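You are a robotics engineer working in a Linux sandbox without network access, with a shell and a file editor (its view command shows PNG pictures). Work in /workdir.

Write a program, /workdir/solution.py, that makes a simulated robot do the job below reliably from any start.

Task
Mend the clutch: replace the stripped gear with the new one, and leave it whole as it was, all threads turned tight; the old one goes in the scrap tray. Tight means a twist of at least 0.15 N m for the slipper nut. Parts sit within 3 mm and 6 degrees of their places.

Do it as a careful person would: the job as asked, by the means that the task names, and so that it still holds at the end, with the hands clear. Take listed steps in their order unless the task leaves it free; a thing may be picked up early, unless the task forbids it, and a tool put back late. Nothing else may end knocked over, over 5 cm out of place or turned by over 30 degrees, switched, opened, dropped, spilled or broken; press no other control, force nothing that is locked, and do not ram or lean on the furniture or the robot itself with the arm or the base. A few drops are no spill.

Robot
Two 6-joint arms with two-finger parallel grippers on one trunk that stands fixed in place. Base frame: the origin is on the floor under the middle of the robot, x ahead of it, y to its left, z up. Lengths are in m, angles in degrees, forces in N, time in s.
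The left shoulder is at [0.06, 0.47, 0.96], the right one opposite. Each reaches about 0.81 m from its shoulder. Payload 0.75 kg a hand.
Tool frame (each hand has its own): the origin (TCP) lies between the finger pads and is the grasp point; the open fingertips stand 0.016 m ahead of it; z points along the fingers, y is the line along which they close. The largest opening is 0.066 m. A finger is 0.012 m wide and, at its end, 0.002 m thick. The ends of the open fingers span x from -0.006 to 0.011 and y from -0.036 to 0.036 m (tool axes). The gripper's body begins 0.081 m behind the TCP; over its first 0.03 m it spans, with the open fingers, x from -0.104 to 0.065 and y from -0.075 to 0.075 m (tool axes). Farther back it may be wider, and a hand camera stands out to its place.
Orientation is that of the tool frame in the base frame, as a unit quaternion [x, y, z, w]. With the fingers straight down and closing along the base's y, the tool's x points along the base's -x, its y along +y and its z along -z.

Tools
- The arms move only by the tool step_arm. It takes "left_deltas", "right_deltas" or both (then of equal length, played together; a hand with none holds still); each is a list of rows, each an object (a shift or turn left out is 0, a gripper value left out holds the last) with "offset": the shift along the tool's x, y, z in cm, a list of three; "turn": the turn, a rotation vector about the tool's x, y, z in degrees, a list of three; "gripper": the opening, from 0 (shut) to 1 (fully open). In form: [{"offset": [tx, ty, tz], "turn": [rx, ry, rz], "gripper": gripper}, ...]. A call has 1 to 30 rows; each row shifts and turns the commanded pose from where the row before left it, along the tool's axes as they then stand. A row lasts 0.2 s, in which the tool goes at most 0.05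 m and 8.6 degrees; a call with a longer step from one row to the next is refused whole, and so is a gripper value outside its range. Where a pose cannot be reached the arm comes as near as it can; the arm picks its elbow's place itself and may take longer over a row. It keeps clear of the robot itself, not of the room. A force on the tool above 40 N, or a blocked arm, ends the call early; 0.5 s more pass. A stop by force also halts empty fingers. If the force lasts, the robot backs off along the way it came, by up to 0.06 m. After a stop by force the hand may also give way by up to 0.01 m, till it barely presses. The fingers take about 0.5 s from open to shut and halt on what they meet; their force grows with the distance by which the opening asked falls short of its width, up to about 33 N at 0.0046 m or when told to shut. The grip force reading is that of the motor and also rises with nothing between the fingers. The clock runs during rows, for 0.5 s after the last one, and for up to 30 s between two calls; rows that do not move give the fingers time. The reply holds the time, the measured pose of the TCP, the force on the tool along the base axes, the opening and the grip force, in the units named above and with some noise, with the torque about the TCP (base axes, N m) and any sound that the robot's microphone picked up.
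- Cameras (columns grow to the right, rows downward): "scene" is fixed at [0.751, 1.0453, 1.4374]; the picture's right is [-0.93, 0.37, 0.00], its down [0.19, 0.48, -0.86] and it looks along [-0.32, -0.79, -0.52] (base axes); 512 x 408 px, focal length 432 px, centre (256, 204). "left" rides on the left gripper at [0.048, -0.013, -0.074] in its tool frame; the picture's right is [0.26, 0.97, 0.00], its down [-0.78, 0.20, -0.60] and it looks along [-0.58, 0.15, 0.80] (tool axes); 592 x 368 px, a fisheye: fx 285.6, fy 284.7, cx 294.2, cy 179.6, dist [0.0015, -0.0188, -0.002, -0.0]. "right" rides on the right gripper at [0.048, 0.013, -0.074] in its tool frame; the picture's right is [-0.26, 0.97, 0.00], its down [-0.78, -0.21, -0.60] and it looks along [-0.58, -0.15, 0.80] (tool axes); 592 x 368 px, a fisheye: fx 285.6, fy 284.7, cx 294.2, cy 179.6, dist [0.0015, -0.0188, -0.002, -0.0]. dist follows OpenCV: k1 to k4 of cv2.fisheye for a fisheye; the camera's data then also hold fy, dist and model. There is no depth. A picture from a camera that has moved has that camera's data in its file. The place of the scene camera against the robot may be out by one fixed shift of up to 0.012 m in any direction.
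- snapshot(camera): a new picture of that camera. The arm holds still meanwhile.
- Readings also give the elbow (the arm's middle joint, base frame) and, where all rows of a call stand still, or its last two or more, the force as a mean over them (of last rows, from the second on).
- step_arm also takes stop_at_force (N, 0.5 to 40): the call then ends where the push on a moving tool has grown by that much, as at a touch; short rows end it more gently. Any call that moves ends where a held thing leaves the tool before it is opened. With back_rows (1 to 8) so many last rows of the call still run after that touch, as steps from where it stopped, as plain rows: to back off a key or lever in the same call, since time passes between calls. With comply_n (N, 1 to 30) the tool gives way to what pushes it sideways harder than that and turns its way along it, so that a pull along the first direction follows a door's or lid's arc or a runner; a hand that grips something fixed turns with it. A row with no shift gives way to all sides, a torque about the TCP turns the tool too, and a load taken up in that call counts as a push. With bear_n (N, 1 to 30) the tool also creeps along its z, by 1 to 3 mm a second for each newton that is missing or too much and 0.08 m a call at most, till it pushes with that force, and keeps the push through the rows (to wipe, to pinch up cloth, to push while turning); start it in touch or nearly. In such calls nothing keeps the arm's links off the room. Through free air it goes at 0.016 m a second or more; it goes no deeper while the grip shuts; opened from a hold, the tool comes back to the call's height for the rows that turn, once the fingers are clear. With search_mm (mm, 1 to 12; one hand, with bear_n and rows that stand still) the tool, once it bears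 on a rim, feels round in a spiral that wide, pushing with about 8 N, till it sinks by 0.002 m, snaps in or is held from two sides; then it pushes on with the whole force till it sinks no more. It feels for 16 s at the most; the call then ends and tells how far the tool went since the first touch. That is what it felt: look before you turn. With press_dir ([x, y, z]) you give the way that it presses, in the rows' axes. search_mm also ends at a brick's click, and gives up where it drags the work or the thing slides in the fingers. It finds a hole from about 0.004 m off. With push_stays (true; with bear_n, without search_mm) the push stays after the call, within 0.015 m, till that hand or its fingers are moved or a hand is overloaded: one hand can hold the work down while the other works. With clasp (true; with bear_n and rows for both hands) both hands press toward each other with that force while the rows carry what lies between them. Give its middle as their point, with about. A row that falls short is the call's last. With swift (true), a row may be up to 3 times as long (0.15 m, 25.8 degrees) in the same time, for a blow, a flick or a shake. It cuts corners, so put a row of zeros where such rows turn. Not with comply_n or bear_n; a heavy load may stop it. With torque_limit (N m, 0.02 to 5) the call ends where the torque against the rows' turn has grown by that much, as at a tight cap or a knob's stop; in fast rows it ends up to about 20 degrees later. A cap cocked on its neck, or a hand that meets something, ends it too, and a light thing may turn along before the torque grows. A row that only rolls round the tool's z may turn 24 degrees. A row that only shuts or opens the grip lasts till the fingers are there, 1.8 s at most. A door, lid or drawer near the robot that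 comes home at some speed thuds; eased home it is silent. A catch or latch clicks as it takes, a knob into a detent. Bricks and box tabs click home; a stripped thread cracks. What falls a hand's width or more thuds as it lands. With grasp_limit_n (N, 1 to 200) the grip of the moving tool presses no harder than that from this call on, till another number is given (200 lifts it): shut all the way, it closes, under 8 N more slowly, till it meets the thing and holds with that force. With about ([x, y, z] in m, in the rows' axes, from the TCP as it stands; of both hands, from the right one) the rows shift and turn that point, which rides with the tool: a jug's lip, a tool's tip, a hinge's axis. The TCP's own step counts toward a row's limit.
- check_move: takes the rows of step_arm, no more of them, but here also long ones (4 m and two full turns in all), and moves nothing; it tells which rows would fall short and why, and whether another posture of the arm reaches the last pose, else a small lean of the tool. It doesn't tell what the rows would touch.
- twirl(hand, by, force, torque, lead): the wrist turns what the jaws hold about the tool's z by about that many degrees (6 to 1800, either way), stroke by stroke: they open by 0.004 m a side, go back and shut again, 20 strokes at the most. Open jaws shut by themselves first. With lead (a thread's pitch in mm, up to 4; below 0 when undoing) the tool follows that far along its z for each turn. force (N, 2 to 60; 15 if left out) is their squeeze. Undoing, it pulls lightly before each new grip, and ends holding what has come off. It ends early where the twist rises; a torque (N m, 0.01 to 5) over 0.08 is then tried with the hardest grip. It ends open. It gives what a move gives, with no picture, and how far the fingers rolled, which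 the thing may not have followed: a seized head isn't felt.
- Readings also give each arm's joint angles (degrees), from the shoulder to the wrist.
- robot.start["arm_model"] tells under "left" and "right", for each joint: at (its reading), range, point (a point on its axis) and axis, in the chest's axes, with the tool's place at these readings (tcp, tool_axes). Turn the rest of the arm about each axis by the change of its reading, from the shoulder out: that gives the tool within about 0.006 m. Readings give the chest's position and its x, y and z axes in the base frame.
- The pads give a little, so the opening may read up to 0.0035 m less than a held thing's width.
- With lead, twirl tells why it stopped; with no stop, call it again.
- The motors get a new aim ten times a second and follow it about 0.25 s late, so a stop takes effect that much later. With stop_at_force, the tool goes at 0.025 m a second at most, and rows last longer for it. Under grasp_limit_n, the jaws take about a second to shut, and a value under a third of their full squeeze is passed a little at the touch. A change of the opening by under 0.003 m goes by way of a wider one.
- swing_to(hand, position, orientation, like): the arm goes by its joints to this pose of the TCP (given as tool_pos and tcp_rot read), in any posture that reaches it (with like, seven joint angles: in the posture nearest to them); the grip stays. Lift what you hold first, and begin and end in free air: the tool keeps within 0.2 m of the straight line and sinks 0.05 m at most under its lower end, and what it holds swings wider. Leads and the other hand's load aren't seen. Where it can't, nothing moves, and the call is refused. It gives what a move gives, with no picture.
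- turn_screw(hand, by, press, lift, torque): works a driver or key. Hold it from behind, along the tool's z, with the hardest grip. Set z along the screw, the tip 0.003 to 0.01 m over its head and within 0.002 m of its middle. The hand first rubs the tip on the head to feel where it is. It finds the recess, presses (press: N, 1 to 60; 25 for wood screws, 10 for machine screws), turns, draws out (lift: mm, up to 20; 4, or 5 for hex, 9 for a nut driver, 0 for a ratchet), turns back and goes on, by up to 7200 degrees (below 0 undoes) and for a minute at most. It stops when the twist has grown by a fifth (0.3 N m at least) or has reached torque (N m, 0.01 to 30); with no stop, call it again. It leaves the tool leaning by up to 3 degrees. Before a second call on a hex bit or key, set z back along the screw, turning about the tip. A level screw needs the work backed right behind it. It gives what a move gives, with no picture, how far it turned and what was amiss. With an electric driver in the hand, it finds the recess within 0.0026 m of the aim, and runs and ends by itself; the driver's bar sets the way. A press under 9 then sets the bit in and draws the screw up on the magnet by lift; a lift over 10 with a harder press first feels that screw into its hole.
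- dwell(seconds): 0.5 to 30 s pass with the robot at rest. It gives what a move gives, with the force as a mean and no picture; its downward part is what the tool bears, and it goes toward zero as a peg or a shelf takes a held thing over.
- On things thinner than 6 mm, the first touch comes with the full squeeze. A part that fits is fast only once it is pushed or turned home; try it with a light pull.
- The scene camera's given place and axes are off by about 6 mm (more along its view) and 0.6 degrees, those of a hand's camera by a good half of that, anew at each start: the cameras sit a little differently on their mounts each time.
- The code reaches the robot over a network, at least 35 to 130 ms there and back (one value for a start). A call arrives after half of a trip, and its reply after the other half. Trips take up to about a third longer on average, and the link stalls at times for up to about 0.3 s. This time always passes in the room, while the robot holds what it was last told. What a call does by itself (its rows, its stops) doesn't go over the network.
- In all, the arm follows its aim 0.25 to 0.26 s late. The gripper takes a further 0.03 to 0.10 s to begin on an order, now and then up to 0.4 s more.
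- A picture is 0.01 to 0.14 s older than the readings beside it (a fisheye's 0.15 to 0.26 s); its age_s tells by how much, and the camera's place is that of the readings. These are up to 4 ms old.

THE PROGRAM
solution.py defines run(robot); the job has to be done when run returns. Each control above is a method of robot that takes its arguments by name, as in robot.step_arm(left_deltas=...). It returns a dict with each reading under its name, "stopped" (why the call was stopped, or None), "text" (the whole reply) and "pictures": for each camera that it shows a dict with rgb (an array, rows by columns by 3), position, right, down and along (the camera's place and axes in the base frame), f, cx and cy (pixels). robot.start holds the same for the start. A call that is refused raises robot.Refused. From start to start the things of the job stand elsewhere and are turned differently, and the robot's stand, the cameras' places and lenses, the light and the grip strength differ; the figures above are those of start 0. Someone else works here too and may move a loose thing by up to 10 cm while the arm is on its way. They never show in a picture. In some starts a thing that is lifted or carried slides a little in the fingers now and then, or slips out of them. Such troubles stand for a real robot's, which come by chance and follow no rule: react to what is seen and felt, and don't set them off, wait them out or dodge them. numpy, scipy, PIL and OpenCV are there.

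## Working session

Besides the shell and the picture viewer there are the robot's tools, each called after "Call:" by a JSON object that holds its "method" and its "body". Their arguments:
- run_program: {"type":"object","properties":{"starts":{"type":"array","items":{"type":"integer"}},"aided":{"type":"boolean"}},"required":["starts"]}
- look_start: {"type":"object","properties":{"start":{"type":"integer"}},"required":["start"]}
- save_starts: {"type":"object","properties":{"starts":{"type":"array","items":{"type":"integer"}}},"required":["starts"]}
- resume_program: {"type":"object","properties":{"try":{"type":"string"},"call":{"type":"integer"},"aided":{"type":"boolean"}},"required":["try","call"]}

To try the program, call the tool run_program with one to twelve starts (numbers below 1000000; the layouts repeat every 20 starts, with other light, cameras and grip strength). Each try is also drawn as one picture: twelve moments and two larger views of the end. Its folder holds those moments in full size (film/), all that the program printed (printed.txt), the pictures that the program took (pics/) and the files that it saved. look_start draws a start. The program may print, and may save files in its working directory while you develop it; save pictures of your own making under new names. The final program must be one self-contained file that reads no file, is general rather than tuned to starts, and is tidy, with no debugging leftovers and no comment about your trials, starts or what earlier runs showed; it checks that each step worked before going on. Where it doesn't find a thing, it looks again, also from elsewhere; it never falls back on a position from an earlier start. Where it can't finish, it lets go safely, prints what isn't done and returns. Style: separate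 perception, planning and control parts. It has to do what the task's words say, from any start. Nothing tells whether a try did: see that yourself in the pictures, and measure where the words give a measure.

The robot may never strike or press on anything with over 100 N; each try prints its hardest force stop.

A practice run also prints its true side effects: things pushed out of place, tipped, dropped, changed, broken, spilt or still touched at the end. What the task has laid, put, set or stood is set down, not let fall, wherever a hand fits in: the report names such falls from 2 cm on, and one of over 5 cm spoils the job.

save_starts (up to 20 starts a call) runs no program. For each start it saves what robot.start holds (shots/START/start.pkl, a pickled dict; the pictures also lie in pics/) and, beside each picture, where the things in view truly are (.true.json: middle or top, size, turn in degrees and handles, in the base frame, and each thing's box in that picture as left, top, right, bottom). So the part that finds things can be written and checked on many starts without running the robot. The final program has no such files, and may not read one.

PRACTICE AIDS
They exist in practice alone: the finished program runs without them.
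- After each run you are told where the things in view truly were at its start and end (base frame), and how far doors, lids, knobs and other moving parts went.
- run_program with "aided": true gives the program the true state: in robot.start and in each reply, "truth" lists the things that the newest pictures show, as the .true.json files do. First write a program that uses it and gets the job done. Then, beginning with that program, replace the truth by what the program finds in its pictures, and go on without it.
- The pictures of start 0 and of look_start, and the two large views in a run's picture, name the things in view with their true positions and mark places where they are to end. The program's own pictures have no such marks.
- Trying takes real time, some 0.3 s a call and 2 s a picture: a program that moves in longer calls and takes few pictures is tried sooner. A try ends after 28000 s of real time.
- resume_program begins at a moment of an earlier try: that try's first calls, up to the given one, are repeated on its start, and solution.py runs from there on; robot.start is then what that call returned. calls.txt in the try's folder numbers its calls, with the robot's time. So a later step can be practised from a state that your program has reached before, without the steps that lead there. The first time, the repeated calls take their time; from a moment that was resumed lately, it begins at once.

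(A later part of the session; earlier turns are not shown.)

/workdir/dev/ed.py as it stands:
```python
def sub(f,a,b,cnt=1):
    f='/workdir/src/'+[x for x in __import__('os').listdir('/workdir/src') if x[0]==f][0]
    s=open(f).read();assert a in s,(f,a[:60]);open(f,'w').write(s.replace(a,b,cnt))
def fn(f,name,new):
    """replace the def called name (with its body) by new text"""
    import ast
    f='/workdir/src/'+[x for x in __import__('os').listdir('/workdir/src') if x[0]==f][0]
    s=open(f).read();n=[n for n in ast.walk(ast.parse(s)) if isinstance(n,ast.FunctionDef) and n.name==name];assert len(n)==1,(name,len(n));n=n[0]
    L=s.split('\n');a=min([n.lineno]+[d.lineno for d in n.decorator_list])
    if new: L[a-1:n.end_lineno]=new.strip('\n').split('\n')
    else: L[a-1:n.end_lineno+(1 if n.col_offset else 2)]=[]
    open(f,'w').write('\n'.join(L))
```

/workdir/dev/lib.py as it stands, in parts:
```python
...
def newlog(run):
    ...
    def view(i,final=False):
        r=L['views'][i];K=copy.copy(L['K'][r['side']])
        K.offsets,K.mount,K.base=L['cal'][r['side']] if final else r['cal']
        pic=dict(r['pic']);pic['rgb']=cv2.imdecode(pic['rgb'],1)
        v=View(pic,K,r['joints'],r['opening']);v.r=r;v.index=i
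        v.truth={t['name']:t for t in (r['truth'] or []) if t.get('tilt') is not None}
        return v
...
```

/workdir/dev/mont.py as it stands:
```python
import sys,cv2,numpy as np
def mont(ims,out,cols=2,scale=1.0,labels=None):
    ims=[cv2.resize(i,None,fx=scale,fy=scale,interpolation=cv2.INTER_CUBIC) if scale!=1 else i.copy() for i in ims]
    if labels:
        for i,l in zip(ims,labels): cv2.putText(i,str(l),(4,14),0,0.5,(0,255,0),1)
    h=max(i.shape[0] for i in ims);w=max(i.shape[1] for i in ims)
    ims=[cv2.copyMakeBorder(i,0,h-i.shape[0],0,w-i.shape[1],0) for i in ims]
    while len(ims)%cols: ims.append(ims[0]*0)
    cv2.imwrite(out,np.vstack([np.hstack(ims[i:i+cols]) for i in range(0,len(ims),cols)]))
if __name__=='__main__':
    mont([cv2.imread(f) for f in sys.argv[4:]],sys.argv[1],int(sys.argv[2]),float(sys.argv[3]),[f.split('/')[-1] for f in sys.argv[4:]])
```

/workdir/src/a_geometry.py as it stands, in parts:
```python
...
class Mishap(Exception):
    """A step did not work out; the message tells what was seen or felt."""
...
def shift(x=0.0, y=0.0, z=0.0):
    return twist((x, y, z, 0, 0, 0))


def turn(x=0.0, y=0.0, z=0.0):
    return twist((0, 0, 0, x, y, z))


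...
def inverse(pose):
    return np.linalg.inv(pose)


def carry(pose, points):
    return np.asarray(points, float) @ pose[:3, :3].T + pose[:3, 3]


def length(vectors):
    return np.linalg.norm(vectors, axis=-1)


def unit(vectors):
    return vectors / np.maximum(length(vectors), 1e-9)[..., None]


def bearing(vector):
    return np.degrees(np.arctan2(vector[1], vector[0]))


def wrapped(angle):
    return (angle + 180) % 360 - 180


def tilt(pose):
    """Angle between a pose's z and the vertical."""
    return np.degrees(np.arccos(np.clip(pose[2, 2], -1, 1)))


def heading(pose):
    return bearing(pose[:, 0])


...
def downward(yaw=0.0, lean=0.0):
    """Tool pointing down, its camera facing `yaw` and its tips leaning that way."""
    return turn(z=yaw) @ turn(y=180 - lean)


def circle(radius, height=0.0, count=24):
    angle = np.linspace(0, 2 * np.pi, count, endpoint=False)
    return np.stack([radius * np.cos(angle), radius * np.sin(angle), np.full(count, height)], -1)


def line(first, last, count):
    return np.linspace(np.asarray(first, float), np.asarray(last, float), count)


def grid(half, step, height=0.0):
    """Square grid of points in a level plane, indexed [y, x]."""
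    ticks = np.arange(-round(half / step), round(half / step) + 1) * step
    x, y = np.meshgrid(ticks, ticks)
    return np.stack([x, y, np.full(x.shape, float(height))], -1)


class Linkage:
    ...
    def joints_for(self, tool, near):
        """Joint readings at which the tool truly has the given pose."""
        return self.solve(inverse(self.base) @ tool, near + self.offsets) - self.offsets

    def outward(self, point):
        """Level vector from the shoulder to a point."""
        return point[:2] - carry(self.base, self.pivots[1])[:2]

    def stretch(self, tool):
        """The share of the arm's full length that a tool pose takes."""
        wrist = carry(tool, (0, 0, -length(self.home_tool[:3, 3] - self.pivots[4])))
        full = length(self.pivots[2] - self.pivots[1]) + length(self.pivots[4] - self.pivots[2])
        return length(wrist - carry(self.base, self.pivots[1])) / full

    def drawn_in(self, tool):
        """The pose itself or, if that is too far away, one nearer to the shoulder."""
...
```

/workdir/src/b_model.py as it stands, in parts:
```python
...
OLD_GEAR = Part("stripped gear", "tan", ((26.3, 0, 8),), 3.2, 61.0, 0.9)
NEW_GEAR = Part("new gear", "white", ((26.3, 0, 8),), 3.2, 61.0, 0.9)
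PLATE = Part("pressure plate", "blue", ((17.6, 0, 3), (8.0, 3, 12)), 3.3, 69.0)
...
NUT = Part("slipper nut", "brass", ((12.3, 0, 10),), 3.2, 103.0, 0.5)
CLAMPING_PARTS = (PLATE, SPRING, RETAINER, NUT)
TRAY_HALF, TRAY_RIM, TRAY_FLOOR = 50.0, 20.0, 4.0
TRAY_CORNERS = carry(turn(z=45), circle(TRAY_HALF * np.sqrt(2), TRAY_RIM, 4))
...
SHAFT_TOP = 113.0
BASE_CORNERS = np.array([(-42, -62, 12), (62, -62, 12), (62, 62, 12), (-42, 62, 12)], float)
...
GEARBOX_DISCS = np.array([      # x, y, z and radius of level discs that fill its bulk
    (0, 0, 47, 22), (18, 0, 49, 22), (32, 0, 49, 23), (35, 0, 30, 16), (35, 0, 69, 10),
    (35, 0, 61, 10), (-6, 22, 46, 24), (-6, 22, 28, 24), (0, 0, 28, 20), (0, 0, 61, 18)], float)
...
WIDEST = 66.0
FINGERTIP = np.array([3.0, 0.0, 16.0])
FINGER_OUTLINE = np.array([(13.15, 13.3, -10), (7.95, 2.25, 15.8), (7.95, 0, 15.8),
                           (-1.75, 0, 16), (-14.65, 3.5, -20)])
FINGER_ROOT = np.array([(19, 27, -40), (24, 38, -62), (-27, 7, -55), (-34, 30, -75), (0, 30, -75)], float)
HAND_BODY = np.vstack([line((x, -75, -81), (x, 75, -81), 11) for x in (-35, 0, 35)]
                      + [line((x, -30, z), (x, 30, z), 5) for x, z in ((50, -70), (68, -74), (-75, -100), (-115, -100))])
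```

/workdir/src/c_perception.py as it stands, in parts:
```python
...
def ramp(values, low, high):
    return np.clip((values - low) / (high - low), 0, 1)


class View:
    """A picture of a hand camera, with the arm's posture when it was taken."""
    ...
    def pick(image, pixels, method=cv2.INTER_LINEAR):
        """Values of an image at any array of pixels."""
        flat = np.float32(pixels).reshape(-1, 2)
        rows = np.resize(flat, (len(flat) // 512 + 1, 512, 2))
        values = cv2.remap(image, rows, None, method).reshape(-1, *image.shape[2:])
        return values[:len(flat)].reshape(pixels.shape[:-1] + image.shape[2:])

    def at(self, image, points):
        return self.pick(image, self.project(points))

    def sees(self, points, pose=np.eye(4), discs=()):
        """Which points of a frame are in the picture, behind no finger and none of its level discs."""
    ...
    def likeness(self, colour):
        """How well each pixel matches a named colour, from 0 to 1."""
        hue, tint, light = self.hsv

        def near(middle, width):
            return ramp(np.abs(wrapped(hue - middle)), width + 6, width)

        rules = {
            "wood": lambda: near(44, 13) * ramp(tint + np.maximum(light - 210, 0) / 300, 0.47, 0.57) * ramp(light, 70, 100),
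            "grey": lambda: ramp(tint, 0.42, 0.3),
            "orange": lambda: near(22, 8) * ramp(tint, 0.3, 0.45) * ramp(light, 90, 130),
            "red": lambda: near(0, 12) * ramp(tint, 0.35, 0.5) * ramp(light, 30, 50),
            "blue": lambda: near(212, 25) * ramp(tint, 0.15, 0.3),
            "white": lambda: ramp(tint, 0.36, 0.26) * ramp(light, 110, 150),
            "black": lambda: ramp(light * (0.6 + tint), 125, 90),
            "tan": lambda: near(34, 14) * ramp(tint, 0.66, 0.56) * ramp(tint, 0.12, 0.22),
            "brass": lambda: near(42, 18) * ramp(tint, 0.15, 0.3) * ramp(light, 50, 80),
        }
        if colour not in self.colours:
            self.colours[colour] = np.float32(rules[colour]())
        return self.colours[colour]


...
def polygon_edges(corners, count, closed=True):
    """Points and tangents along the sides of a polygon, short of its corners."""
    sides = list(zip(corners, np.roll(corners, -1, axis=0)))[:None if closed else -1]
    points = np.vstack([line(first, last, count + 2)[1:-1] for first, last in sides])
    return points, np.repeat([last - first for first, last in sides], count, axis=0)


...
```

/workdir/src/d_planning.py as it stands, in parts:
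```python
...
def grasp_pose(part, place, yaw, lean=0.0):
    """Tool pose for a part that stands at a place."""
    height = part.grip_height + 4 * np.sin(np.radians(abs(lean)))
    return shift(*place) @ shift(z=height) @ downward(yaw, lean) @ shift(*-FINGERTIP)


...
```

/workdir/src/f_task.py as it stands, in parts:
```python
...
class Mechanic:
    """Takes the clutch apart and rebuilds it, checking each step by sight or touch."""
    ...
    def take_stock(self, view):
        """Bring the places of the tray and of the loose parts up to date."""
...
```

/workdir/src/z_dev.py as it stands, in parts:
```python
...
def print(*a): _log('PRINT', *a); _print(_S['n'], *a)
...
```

```bash
cd /workdir && cat > /tmp/a.py <<'EOF'
import sys;sys.path.insert(0,'/workdir/dev')
from lib import *
for s in (1,3,8,9,12):
  L=newlog('014_start%d/'%s);last=None
  for c in L['calls']:
    K=L['K'][c['side']];K.offsets,K.mount,K.base=L['cal'][c['side']]
    lean=180-tilt(c['goal'])
    if c['where'].endswith('feel_down') and lean>5:
        key=(round(lean),tuple(np.round(c['goal'][:2,3]/20)))
        if key!=last: print(s,c['side'],round(lean),'d %.0f spin %.0f'%(length(K.outward(c['goal'][:3,3])),wrapped(heading(c['goal'])+180-bearing(K.outward(c['goal'][:3,3])))),c['q'].round(0),'%.2f'%K.stretch(c['goal']))
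        last=key
K=L['K']['left'];print(K.pivots,K.limits.T,K.home,K.home_tool[:3,3],K.axes)
K.offsets=np.zeros(6);K.base=shift(z=-850)
for d in (350,400,450,500,550,600,650):
    o=[]
    for lean in (0,10,20,30):
        try:o.append(K.joints_for(grasp_pose(NEW_GEAR,(60+d,470,0),0,lean),K.home*(0,1,1,1,1,0))[4])
        except Mishap:o.append(np.nan)
    print(d,np.round(o))
EOF
python /tmp/a.py
```

```text
1 left 20 d 503 spin 30 [ 30.  26.  94. -20.  46.  44.] 0.75
1 left 20 d 609 spin 0 [48. 44. 61. -5. 56.  0.] 0.91
1 right 30 d 650 spin -0 [49. 47. 57.  1. 46.  3.] 0.92
1 right 30 d 555 spin -60 [ 53.  39.  72. -32.  63.  87.] 0.86
3 left 10 d 356 spin -45 [ 42.   7. 121.   9.  47. -54.] 0.58
3 left 10 d 568 spin -30 [ 63.  43.  61.   3.  69. -31.] 0.91
3 right 30 d 543 spin 0 [44. 26. 96.  2. 26.  1.] 0.74
3 right 30 d 575 spin 0 [52. 31. 86.  2. 31.  1.] 0.80
3 left 10 d 603 spin 15 [55. 51. 46. -5. 75. 19.] 0.95
3 left 10 d 557 spin 15 [41. 39. 68. -5. 65. 19.] 0.88
8 left 10 d 432 spin 45 [ 39.  19. 103.  -7.  50.  53.] 0.70
8 left 10 d 598 spin -15 [ 70.  50.  47.   5.  72. -17.] 0.95
8 left 10 d 588 spin 0 [49. 46. 55.  2. 67. -1.] 0.93
8 left 10 d 554 spin 0 [47. 38. 69.  3. 62. -1.] 0.88
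9 left 10 d 465 spin -60 [ 31.  25.  92.  14.  63. -72.] 0.76
9 left 10 d 597 spin 0 [62. 49. 50.  3. 76. -2.] 0.95
9 left 30 d 641 spin -30 [ 45.  48.  56.  25.  57. -47.] 0.93
9 left 30 d 460 spin -15 [ 30.  14. 115.  28.  29. -42.] 0.62
12 left 10 d 453 spin -15 [ 19.  21. 100.   6.  48. -21.] 0.71
12 left 10 d 574 spin -45 [ 57.  46.  55.   8.  70. -52.] 0.93
12 left 10 d 585 spin 0 [46. 46. 56.  1. 67. -2.] 0.92
12 left 10 d 452 spin -45 [ 17.  21.  98.  11.  52. -56.] 0.73
[[  60.1  470.1  912. ]
 [  60.1  470.1  960. ]
 [  87.3  453.2 1264.2]
 [ 256.4  347.9 1282.2]
 [ 340.9  295.2 1291.2]
 [ 339.1  296.4 1186.4]] [[-175. -104.    2. -175. -105. -175.]
 [ 175.   70.  178.  175.  126.  175.]] [31.92 -5.22 90.06 -0.04 96.32 31.8 ] [ 337.6  297.5 1091.5] [[ 0.    0.   -1.  ]
 [ 0.53  0.85  0.  ]
 [ 0.53  0.85  0.  ]
 [-0.85  0.53 -0.09]
 [ 0.53  0.85  0.  ]
 [ 0.02 -0.01  1.  ]]
350 [54. 41. 27. 13.]
400 [58. 44. 30. 15.]
450 [63. 49. 34. 18.]
500 [70. 54. 39. 23.]
550 [79. 62. 45. 28.]
600 [nan 72. 53. 35.]
650 [nan nan 65. 44.]
```

```bash
cd /workdir && cp -r src /tmp/src_v1 && cat > src/d_planning.py <<'EOF'


# ======================================================================
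# Planning
# ======================================================================

SHAFT, BENCH, TRAY = "on the shaft", "on the bench", "in the scrap tray"
HOVER = 35.0            # height over a grasp from which the hand takes its last look
TRAVEL_HEIGHT = 155.0   # tool height at which what it holds clears the shaft
LOOKOUT_HEIGHT = 300.0  # tool height at which the hand clears all that stands on the bench
LEANS = (0, 10, 20, 30)
SECOND_LEG = 50.0       # cost of setting a part down on its way, as against the hand's room in mm
SECOND_ARM = 25.0

Hold = namedtuple("Hold", "linkage lean")
Hold.__doc__ = "Which arm carries a part, and how far its hand leans."
Leg = namedtuple("Leg", "hold place")
Leg.__doc__ = "A hold, and the place where it sets the part down (None: on the shaft)."


def jaw_opening(part):
    return min(part.width + 12, WIDEST)


def grasp_pose(part, place, yaw, lean=0.0):
    """Tool pose for a part that stands at a place."""
    height = part.grip_height + 4 * np.sin(np.radians(abs(lean)))
    return shift(*place) @ shift(z=height) @ downward(yaw, lean) @ shift(*-FINGERTIP)


def viewpoint(linkage, target, distance, spin=0.0, lean=0.0, slant=0.0):
    """A tool pose from which the camera has the target in front of the fingers."""
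    sight = linkage.mount[:3, 3] + distance * unit(linkage.mount[:3, 2] + (0, 0, 0.5))
    for lean in range(int(lean), 41, 5):
        tool = (shift(*target) @ downward(bearing(linkage.outward(target)), lean)
                @ turn(x=slant) @ turn(z=-spin) @ shift(*-sight))
        tool[2, 3] = max(tool[2, 3], TRAVEL_HEIGHT)
        if linkage.stretch(tool) < 0.97:
            break
    return linkage.drawn_in(tool)


def resting_pose(linkage):
    """High up before the arm's own shoulder, clear of the work."""
    shoulder = -linkage.outward(np.zeros(2))
    yaw = -30 * np.sign(shoulder[1])
    return shift(*shoulder, LOOKOUT_HEIGHT + 20) @ turn(z=yaw) @ shift(x=230) @ downward()


def signed_distance(region, speck):
    """Distance in cells to a region's border, positive inside; holes up to `speck` cells are ignored."""
    region = cv2.morphologyEx(np.uint8(region), cv2.MORPH_CLOSE,
                              cv2.getStructuringElement(cv2.MORPH_ELLIPSE, (speck, speck)))
    return cv2.distanceTransform(region, cv2.DIST_L2, 5) - cv2.distanceTransform(1 - region, cv2.DIST_L2, 5)


def lack(wanted, values):
    return np.maximum(wanted - values, 0)


class Bench:
    """What is known to lie where, and the choices that follow from it."""

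    CELL, HALF = 5.0, 500.0

    def __init__(self, gearbox, worker, helper):
        self.gearbox, self.tray = gearbox, None
        self.stack = [OLD_GEAR, *CLAMPING_PARTS]
        self.loose = {}
        self.holds = [Hold(linkage, lean) for linkage in (worker, helper) for lean in LEANS]
        self.upright_hold = self.holds[0]
        self.cells = grid(self.HALF, self.CELL) + (*gearbox[:2, 3], 0)
        self.votes = np.zeros(self.cells.shape[:2])
        self.room = self.headroom = np.zeros(self.votes.shape, np.float32)

    def shaft(self, height=0.0):
        return carry(self.gearbox, (0, 0, height))

    def in_tray(self, points, margin=0.0):
        if self.tray is None:
            return np.zeros(np.shape(points)[:-1], bool)
        return np.abs(carry(inverse(self.tray), points)[..., :2]).max(axis=-1) < TRAY_HALF + margin

    def on_base(self, points, margin=0.0):
        local = carry(inverse(self.gearbox), points)[..., :2]
        return np.all((local > BASE_CORNERS[0, :2] - margin) & (local < BASE_CORNERS[2, :2] + margin), axis=-1)

    def floor(self, place):
        """Height of what a part at this place rests on."""
        point = np.array([*place[:2], 0])
        return TRAY_FLOOR if self.in_tray(point) else BASE_CORNERS[0, 2] if self.on_base(point) else 0.0

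    def whereabouts(self, part):
        if part in self.loose:
            return TRAY if self.in_tray(self.loose[part][:3, 3], -20) else BENCH
        return SHAFT if part in self.stack else None

    def map_wood(self, view):
        """Add the bare wood that a view shows.

        `room` is the distance from all that is not bench.  `headroom` leaves the front edge out
        of account: it is the distance from the other things on the bench, which may be tall.
        """
        steep = length(self.cells[..., :2] - view.eye[:2, 3]) < 2 * view.eye[2, 3]
        seen = steep & view.sees(self.cells, discs=[disc for disc in self.obstacles(None) if disc[3] > 5])
        self.votes += seen * (view.at(view.likeness("wood"), self.cells) - 0.35)
        free = (self.votes > 0) | self.on_base(self.cells, 15) | self.in_tray(self.cells, 15)
        for part, pose in self.loose.items():
            free |= length(self.cells - pose[:3, 3]) < part.radius + 10
        front = np.percentile(self.cells[free][:, 0], 10)
        self.room = self.CELL * signed_distance(free, 7)
        self.headroom = self.CELL * signed_distance(free | (self.cells[..., 0] < front), 17)

    def on_map(self, chart, points):
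        return View.pick(chart, (points[..., :2] - self.cells[0, 0, :2]) / self.CELL)

    def obstacles(self, but):
        """The things of the job as upright cylinders (x, y, top, radius)."""
        def placed(pose, points, radii):
            return np.column_stack([carry(pose, points), np.broadcast_to(radii, len(points))])

        found = [placed(self.gearbox, GEARBOX_DISCS[:, :3], GEARBOX_DISCS[:, 3]),
                 placed(self.gearbox, polygon_edges(BASE_CORNERS, 12)[0], 2.0),
                 placed(self.gearbox, [(0, 0, SHAFT_TOP)], NUT.bore)]
        if but not in self.stack:
            found.append(placed(self.gearbox, [(0, 0, PLATE.seat)], OLD_GEAR.radius))
        if self.tray is not None:
            found.append(placed(self.tray, polygon_edges(TRAY_CORNERS * (0.96, 0.96, 1), 10)[0], 2.0))
        found += [placed(pose, [(0, 0, part.height)], part.radius)
                  for part, pose in self.loose.items() if part != but]
        return np.vstack(found)

    def lookout(self, linkage, target, spin=0.0):
        """The closest view of a target that keeps the hand off the other things on the bench."""
        tool = viewpoint(linkage, target, 260, spin)
        if self.on_map(self.headroom, tool[:3, 3]) > length(HAND_BODY[:, :2]).max():
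            return tool
        return viewpoint(linkage, target, 1.4 * LOOKOUT_HEIGHT, spin)

    def grasps(self, part, places, hold):
        """For each place, the cost of the roomiest grasp of a part there, and the hand's yaw."""
        obstacles, linkage = self.obstacles(part), hold.linkage
        finger = np.vstack([FINGER_OUTLINE, polygon_edges(FINGER_OUTLINE, 1, closed=False)[0], FINGER_ROOT])
        finger = finger + (0, jaw_opening(part) / 2, 0)
        hand = np.vstack([finger, finger * (1, -1, 1), HAND_BODY])
        yaws = np.arange(-180, 180, 12)
        costs = np.full((len(yaws), len(places)), np.inf)
        for row, yaw in zip(costs, yaws):
            tool = grasp_pose(part, np.zeros(3), yaw, hold.lean)
            spin = np.abs(wrapped(yaw - bearing(linkage.outward(places).T)))
            stretch = linkage.stretch(shift(z=HOVER) @ tool, places)
            able = (spin < (60 if hold.lean else 135)) & (stretch < 0.97) & (stretch > 0.02 * hold.lean)
            if not able.any():
                continue
            points = places[able, None] + carry(tool, hand)
            gaps = np.full(points.shape[:2], np.inf)
            for x, y, top, radius in obstacles:
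                beside = np.hypot(points[..., 0] - x, points[..., 1] - y) - radius
                gaps = np.minimum(gaps, np.maximum(beside, points[..., 2] - top))
            gaps = (gaps - 0.05 * (FINGERTIP[2] - hand[:, 2])).min(axis=1)
            crowding = lack(20 + 0.25 * np.minimum(points[..., 2], 100), self.on_map(self.headroom, points)).max(axis=1)
            row[able] = np.where(gaps > 1, 3 * lack(8, gaps) + crowding + 0.04 * spin[able] + 0.3 * hold.lean, np.inf)
        return costs.min(axis=0), yaws[costs.argmin(axis=0)]

    def grasp(self, part, place, hold):
        """The roomiest tool pose for a part at a place."""
        (cost,), (yaw,) = self.grasps(part, place[None], hold)
        if np.isinf(cost):
            raise Mishap(f"the hand has no room round the {part.name}")
        return grasp_pose(part, place, yaw, hold.lean)

    def leeway(self, part, spots):
        """How much room a part has at each spot, beyond what it and the fingers need."""
        obstacles = self.obstacles(part)
        gaps = (length(spots[..., None, :2] - obstacles[:, :2]) - obstacles[:, 3]).min(axis=-1)
        leeway = np.minimum(gaps, self.on_map(self.room, spots) - 5) - part.radius - 12
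        return np.where(self.in_tray(spots) | self.on_base(spots), -np.inf, leeway)

    def next_leg(self, part, goal, held_by=None):
        """The first leg of the cheapest way to take a part to its goal."""
        def costs_at(places):
            return np.array([self.grasps(part, places, hold)[0] for hold in self.holds])

        def only(holds):
            return np.array([[0 if hold in holds else np.inf] for hold in self.holds])

        helping = only(self.holds[:len(LEANS)]) > 0
        if held_by:
            taking = only([held_by])
        elif part in self.stack:
            taking = only([self.upright_hold]) if goal == BENCH else np.where(
                helping, np.inf, costs_at(self.shaft(part.seat)[None]))
        else:
            taking = costs_at(self.loose[part][None, :3, 3]) + SECOND_ARM * helping
        place = carry(self.tray, (0, 0, TRAY_FLOOR)) if goal == TRAY else None
        putting = costs_at(place[None]) + SECOND_ARM * helping if goal == TRAY else only([self.upright_hold])
        direct = taking + putting + (np.inf if goal == BENCH else 0)
        if direct.min() < taking.min() + putting.min() + SECOND_LEG:
            return Leg(self.holds[direct.argmin()], place)

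        spots = self.cells[::3, ::3][self.room[::3, ::3] > 0]
        spots = spots[self.leeway(part, spots) > 5]
        stopping = costs_at(spots)
        onward = (stopping + putting).min(axis=0)
        last_shoulder = length(self.holds[putting.argmin()].linkage.outward(spots))
        onward = np.where(np.isinf(onward), putting.min() + 3 * SECOND_LEG + 0.5 * last_shoulder, onward)
        bother = 0.5 * lack(20, self.leeway(part, spots)) + 0.03 * length(spots - self.shaft())
        if goal == BENCH:
            bother += 0.1 * lack(250, length(spots - self.tray[:3, 3]))
        total = taking + stopping + onward + bother + SECOND_LEG
        if np.isinf(min(total.min(initial=np.inf), direct.min())):
            raise Mishap(f"no hand has a way to put the {part.name} {goal}")
        if direct.min() <= total.min(initial=np.inf):
            return Leg(self.holds[direct.argmin()], place)
        hold, spot = np.unravel_index(total.argmin(), total.shape)
        return Leg(self.holds[hold], spots[spot])
EOF
python - <<'EOF'
import sys;sys.path.insert(0,'/workdir/dev')
from ed import *
fn('a','outward','''
    def outward(self, points):
        """Level vectors from the shoulder to points."""
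        return points[..., :2] - carry(self.base, self.pivots[1])[:2]
''')
fn('a','stretch','''
    def stretch(self, tool, moves=0.0):
        """The share of the arm's full length that a tool pose takes, when shifted by each of the moves."""
        wrist = carry(tool, (0, 0, -length(self.home_tool[:3, 3] - self.pivots[4]))) + moves
        full = length(self.pivots[2] - self.pivots[1]) + length(self.pivots[4] - self.pivots[2])
        return length(wrist - carry(self.base, self.pivots[1])) / full
''')
sub('b','''HAND_BODY = np.vstack([line((x, -75, -81), (x, 75, -81), 11) for x in (-35, 0, 35)]
                      + [line((x, -30, z), (x, 30, z), 5) for x, z in ((50, -70), (68, -74), (-75, -100), (-115, -100))])''',
'''HAND_BODY = np.vstack([line((x, -half, z), (x, half, z), half // 8 + 1) for x, half, z in (
    (68, 30, -74), (50, 30, -70), (35, 75, -81), (0, 75, -81), (-35, 75, -81), (-75, 30, -100), (-115, 30, -100))])''')
sub('c','ramp(tint, 0.36, 0.26) * ramp(light, 110, 150)','ramp(tint, 0.42, 0.32) * ramp(light, 100, 140)')
EOF
cat > dev/t_plan.py <<'EOF'
import sys;sys.path.insert(0,'/workdir/dev')
from lib import *
import time
ims=[]
for run in sys.argv[1:]:
    L=newlog(run)
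    class R: start=L['start']
    m=Mechanic(R);K=m.arms['left'].linkage;K.offsets,K.mount,K.base=L['cal']['left']
    idx=[i for i,r in enumerate(L['views']) if r['where'].startswith('survey')];G=L['views'][idx[-1]]['gearbox']
    m.bench=b=Bench(G,K,m.arms['right'].linkage);t=time.time()
    for i in idx: m.take_stock(L['view'](i,True))
    rel=lambda p:None if p is None else np.round(p[:2]-G[:2,3]).astype(int)
    print(run,G[:2,3].round(),'tray',rel(b.tray[:3,3]),'new',rel(b.loose[NEW_GEAR][:3,3]),'%.1fs'%(time.time()-t))
    im=cv2.resize(np.uint8(np.dstack([(b.headroom<0)*150,(b.room>0)*100,(b.votes>0)*120])),None,fx=3,fy=3,interpolation=0)
    px=lambda p:tuple(np.int32((p[:2]-b.cells[0,0,:2])/5*3))
    for o in b.obstacles(None): cv2.circle(im,px(o),int(o[3]*.6),(255,255,255),1)
    for p,goal in [(p,BENCH) for p in CLAMPING_PARTS[::-1]]+[(OLD_GEAR,TRAY),(NEW_GEAR,SHAFT)]:
        for k in range(4):
            if b.whereabouts(p)==goal:break
            t=time.time();h,s=b.next_leg(p,goal)
            b.stack.remove(p) if p in b.stack else b.loose.pop(p)
            if s is None: b.stack.append(p);continue
            c,y=b.grasps(p,s[None],h);b.loose[p]=shift(*s);cv2.circle(im,px(s),int(p.radius*.6),(0,255,0),-1)
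            cv2.polylines(im,[cv2.convexHull(np.int32([px(q) for q in carry(b.grasp(p,s,h),HAND_BODY)]))],True,(0,255,0))
            print('  %s %s%d %s y%d c%.0f'%(p.colour,h.linkage.side[0],h.lean,rel(s),y[0],c[0]),end='')
    print(' %.1fs'%(time.time()-t));ims.append(im[60:540,210:480])
mont(ims,'/tmp/m.png',6,.9)
EOF
python dev/t_plan.py 014_start1/ 014_start3 014_start6 014_start8 014_start9 014_start12
```

```text
014_start1/ [411. 146.] tray [  40 -248] new [ -34 -108] 3.5s
  brass l0 [-20 115] y-36 c0  black l0 [ 40 115] y-24 c0  red l0 [115  40] y-36 c0  blue l0 [100 100] y-60 c1  tan l10 [  55 -125] y-48 c3  tan r30 [  40 -248] y-12 c38 0.1s
014_start3 [370. 103.] tray [ -47 -261] new [  81 -195] 2.7s
  brass l0 [115  55] y-12 c1  black l0 [-65  85] y-72 c1  red l0 [-80  25] y-60 c0  blue l0 [115  -5] y-108 c3  tan l30 [ -47 -261] y-60 c21  white r0 [ -50 -125] y60 c0 0.1s
014_start6 [320. 169.] tray [  97 -260] new [  19 -141] 3.7s
  brass l0 [100  70] y-36 c0  black l0 [-65 -95] y-60 c0  red l0 [-65  85] y-72 c1  blue l0 [115  10] y-84 c3  tan l30 [  97 -260] y-72 c21 0.1s
014_start8 [320. 115.] tray [ 101 -281] new [121 -93] 2.5s
  brass l0 [-65 -95] y-72 c0  black l0 [100  70] y-36 c0  red l0 [115  -5] y-72 c1  blue l0 [  -5 -125] y-60 c0  tan l0 [ -50 -170] y-72 c0  tan r0 [ 101 -281] y132 c4  white l20 [ -65 -155] y-72 c6 0.1s
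014_start9 [344.  63.] tray [ -18 -262] new [130 -91] 3.2s
  brass l0 [-20 115] y-48 c0  black l0 [ 40 115] y-36 c0  red l0 [100  70] y-36 c0  blue l0 [-65 160] y-60 c0  tan l0 [ -50 -110] y-60 c0  tan r0 [ -18 -262] y24 c1  white l30 [ -50 -110] y-48 c10 0.1s
014_start12 [364. 163.] tray [ -14 -187] new [ 106 -112] 2.9s
  brass l0 [ 85 100] y-24 c0  black l0 [-50 100] y-36 c0  red l0 [ -5 100] y-36 c0  blue l0 [115  55] y-12 c1  tan l10 [ -14 -187] y-24 c4  white l20 [  85 -110] y-48 c6 0.1s
```

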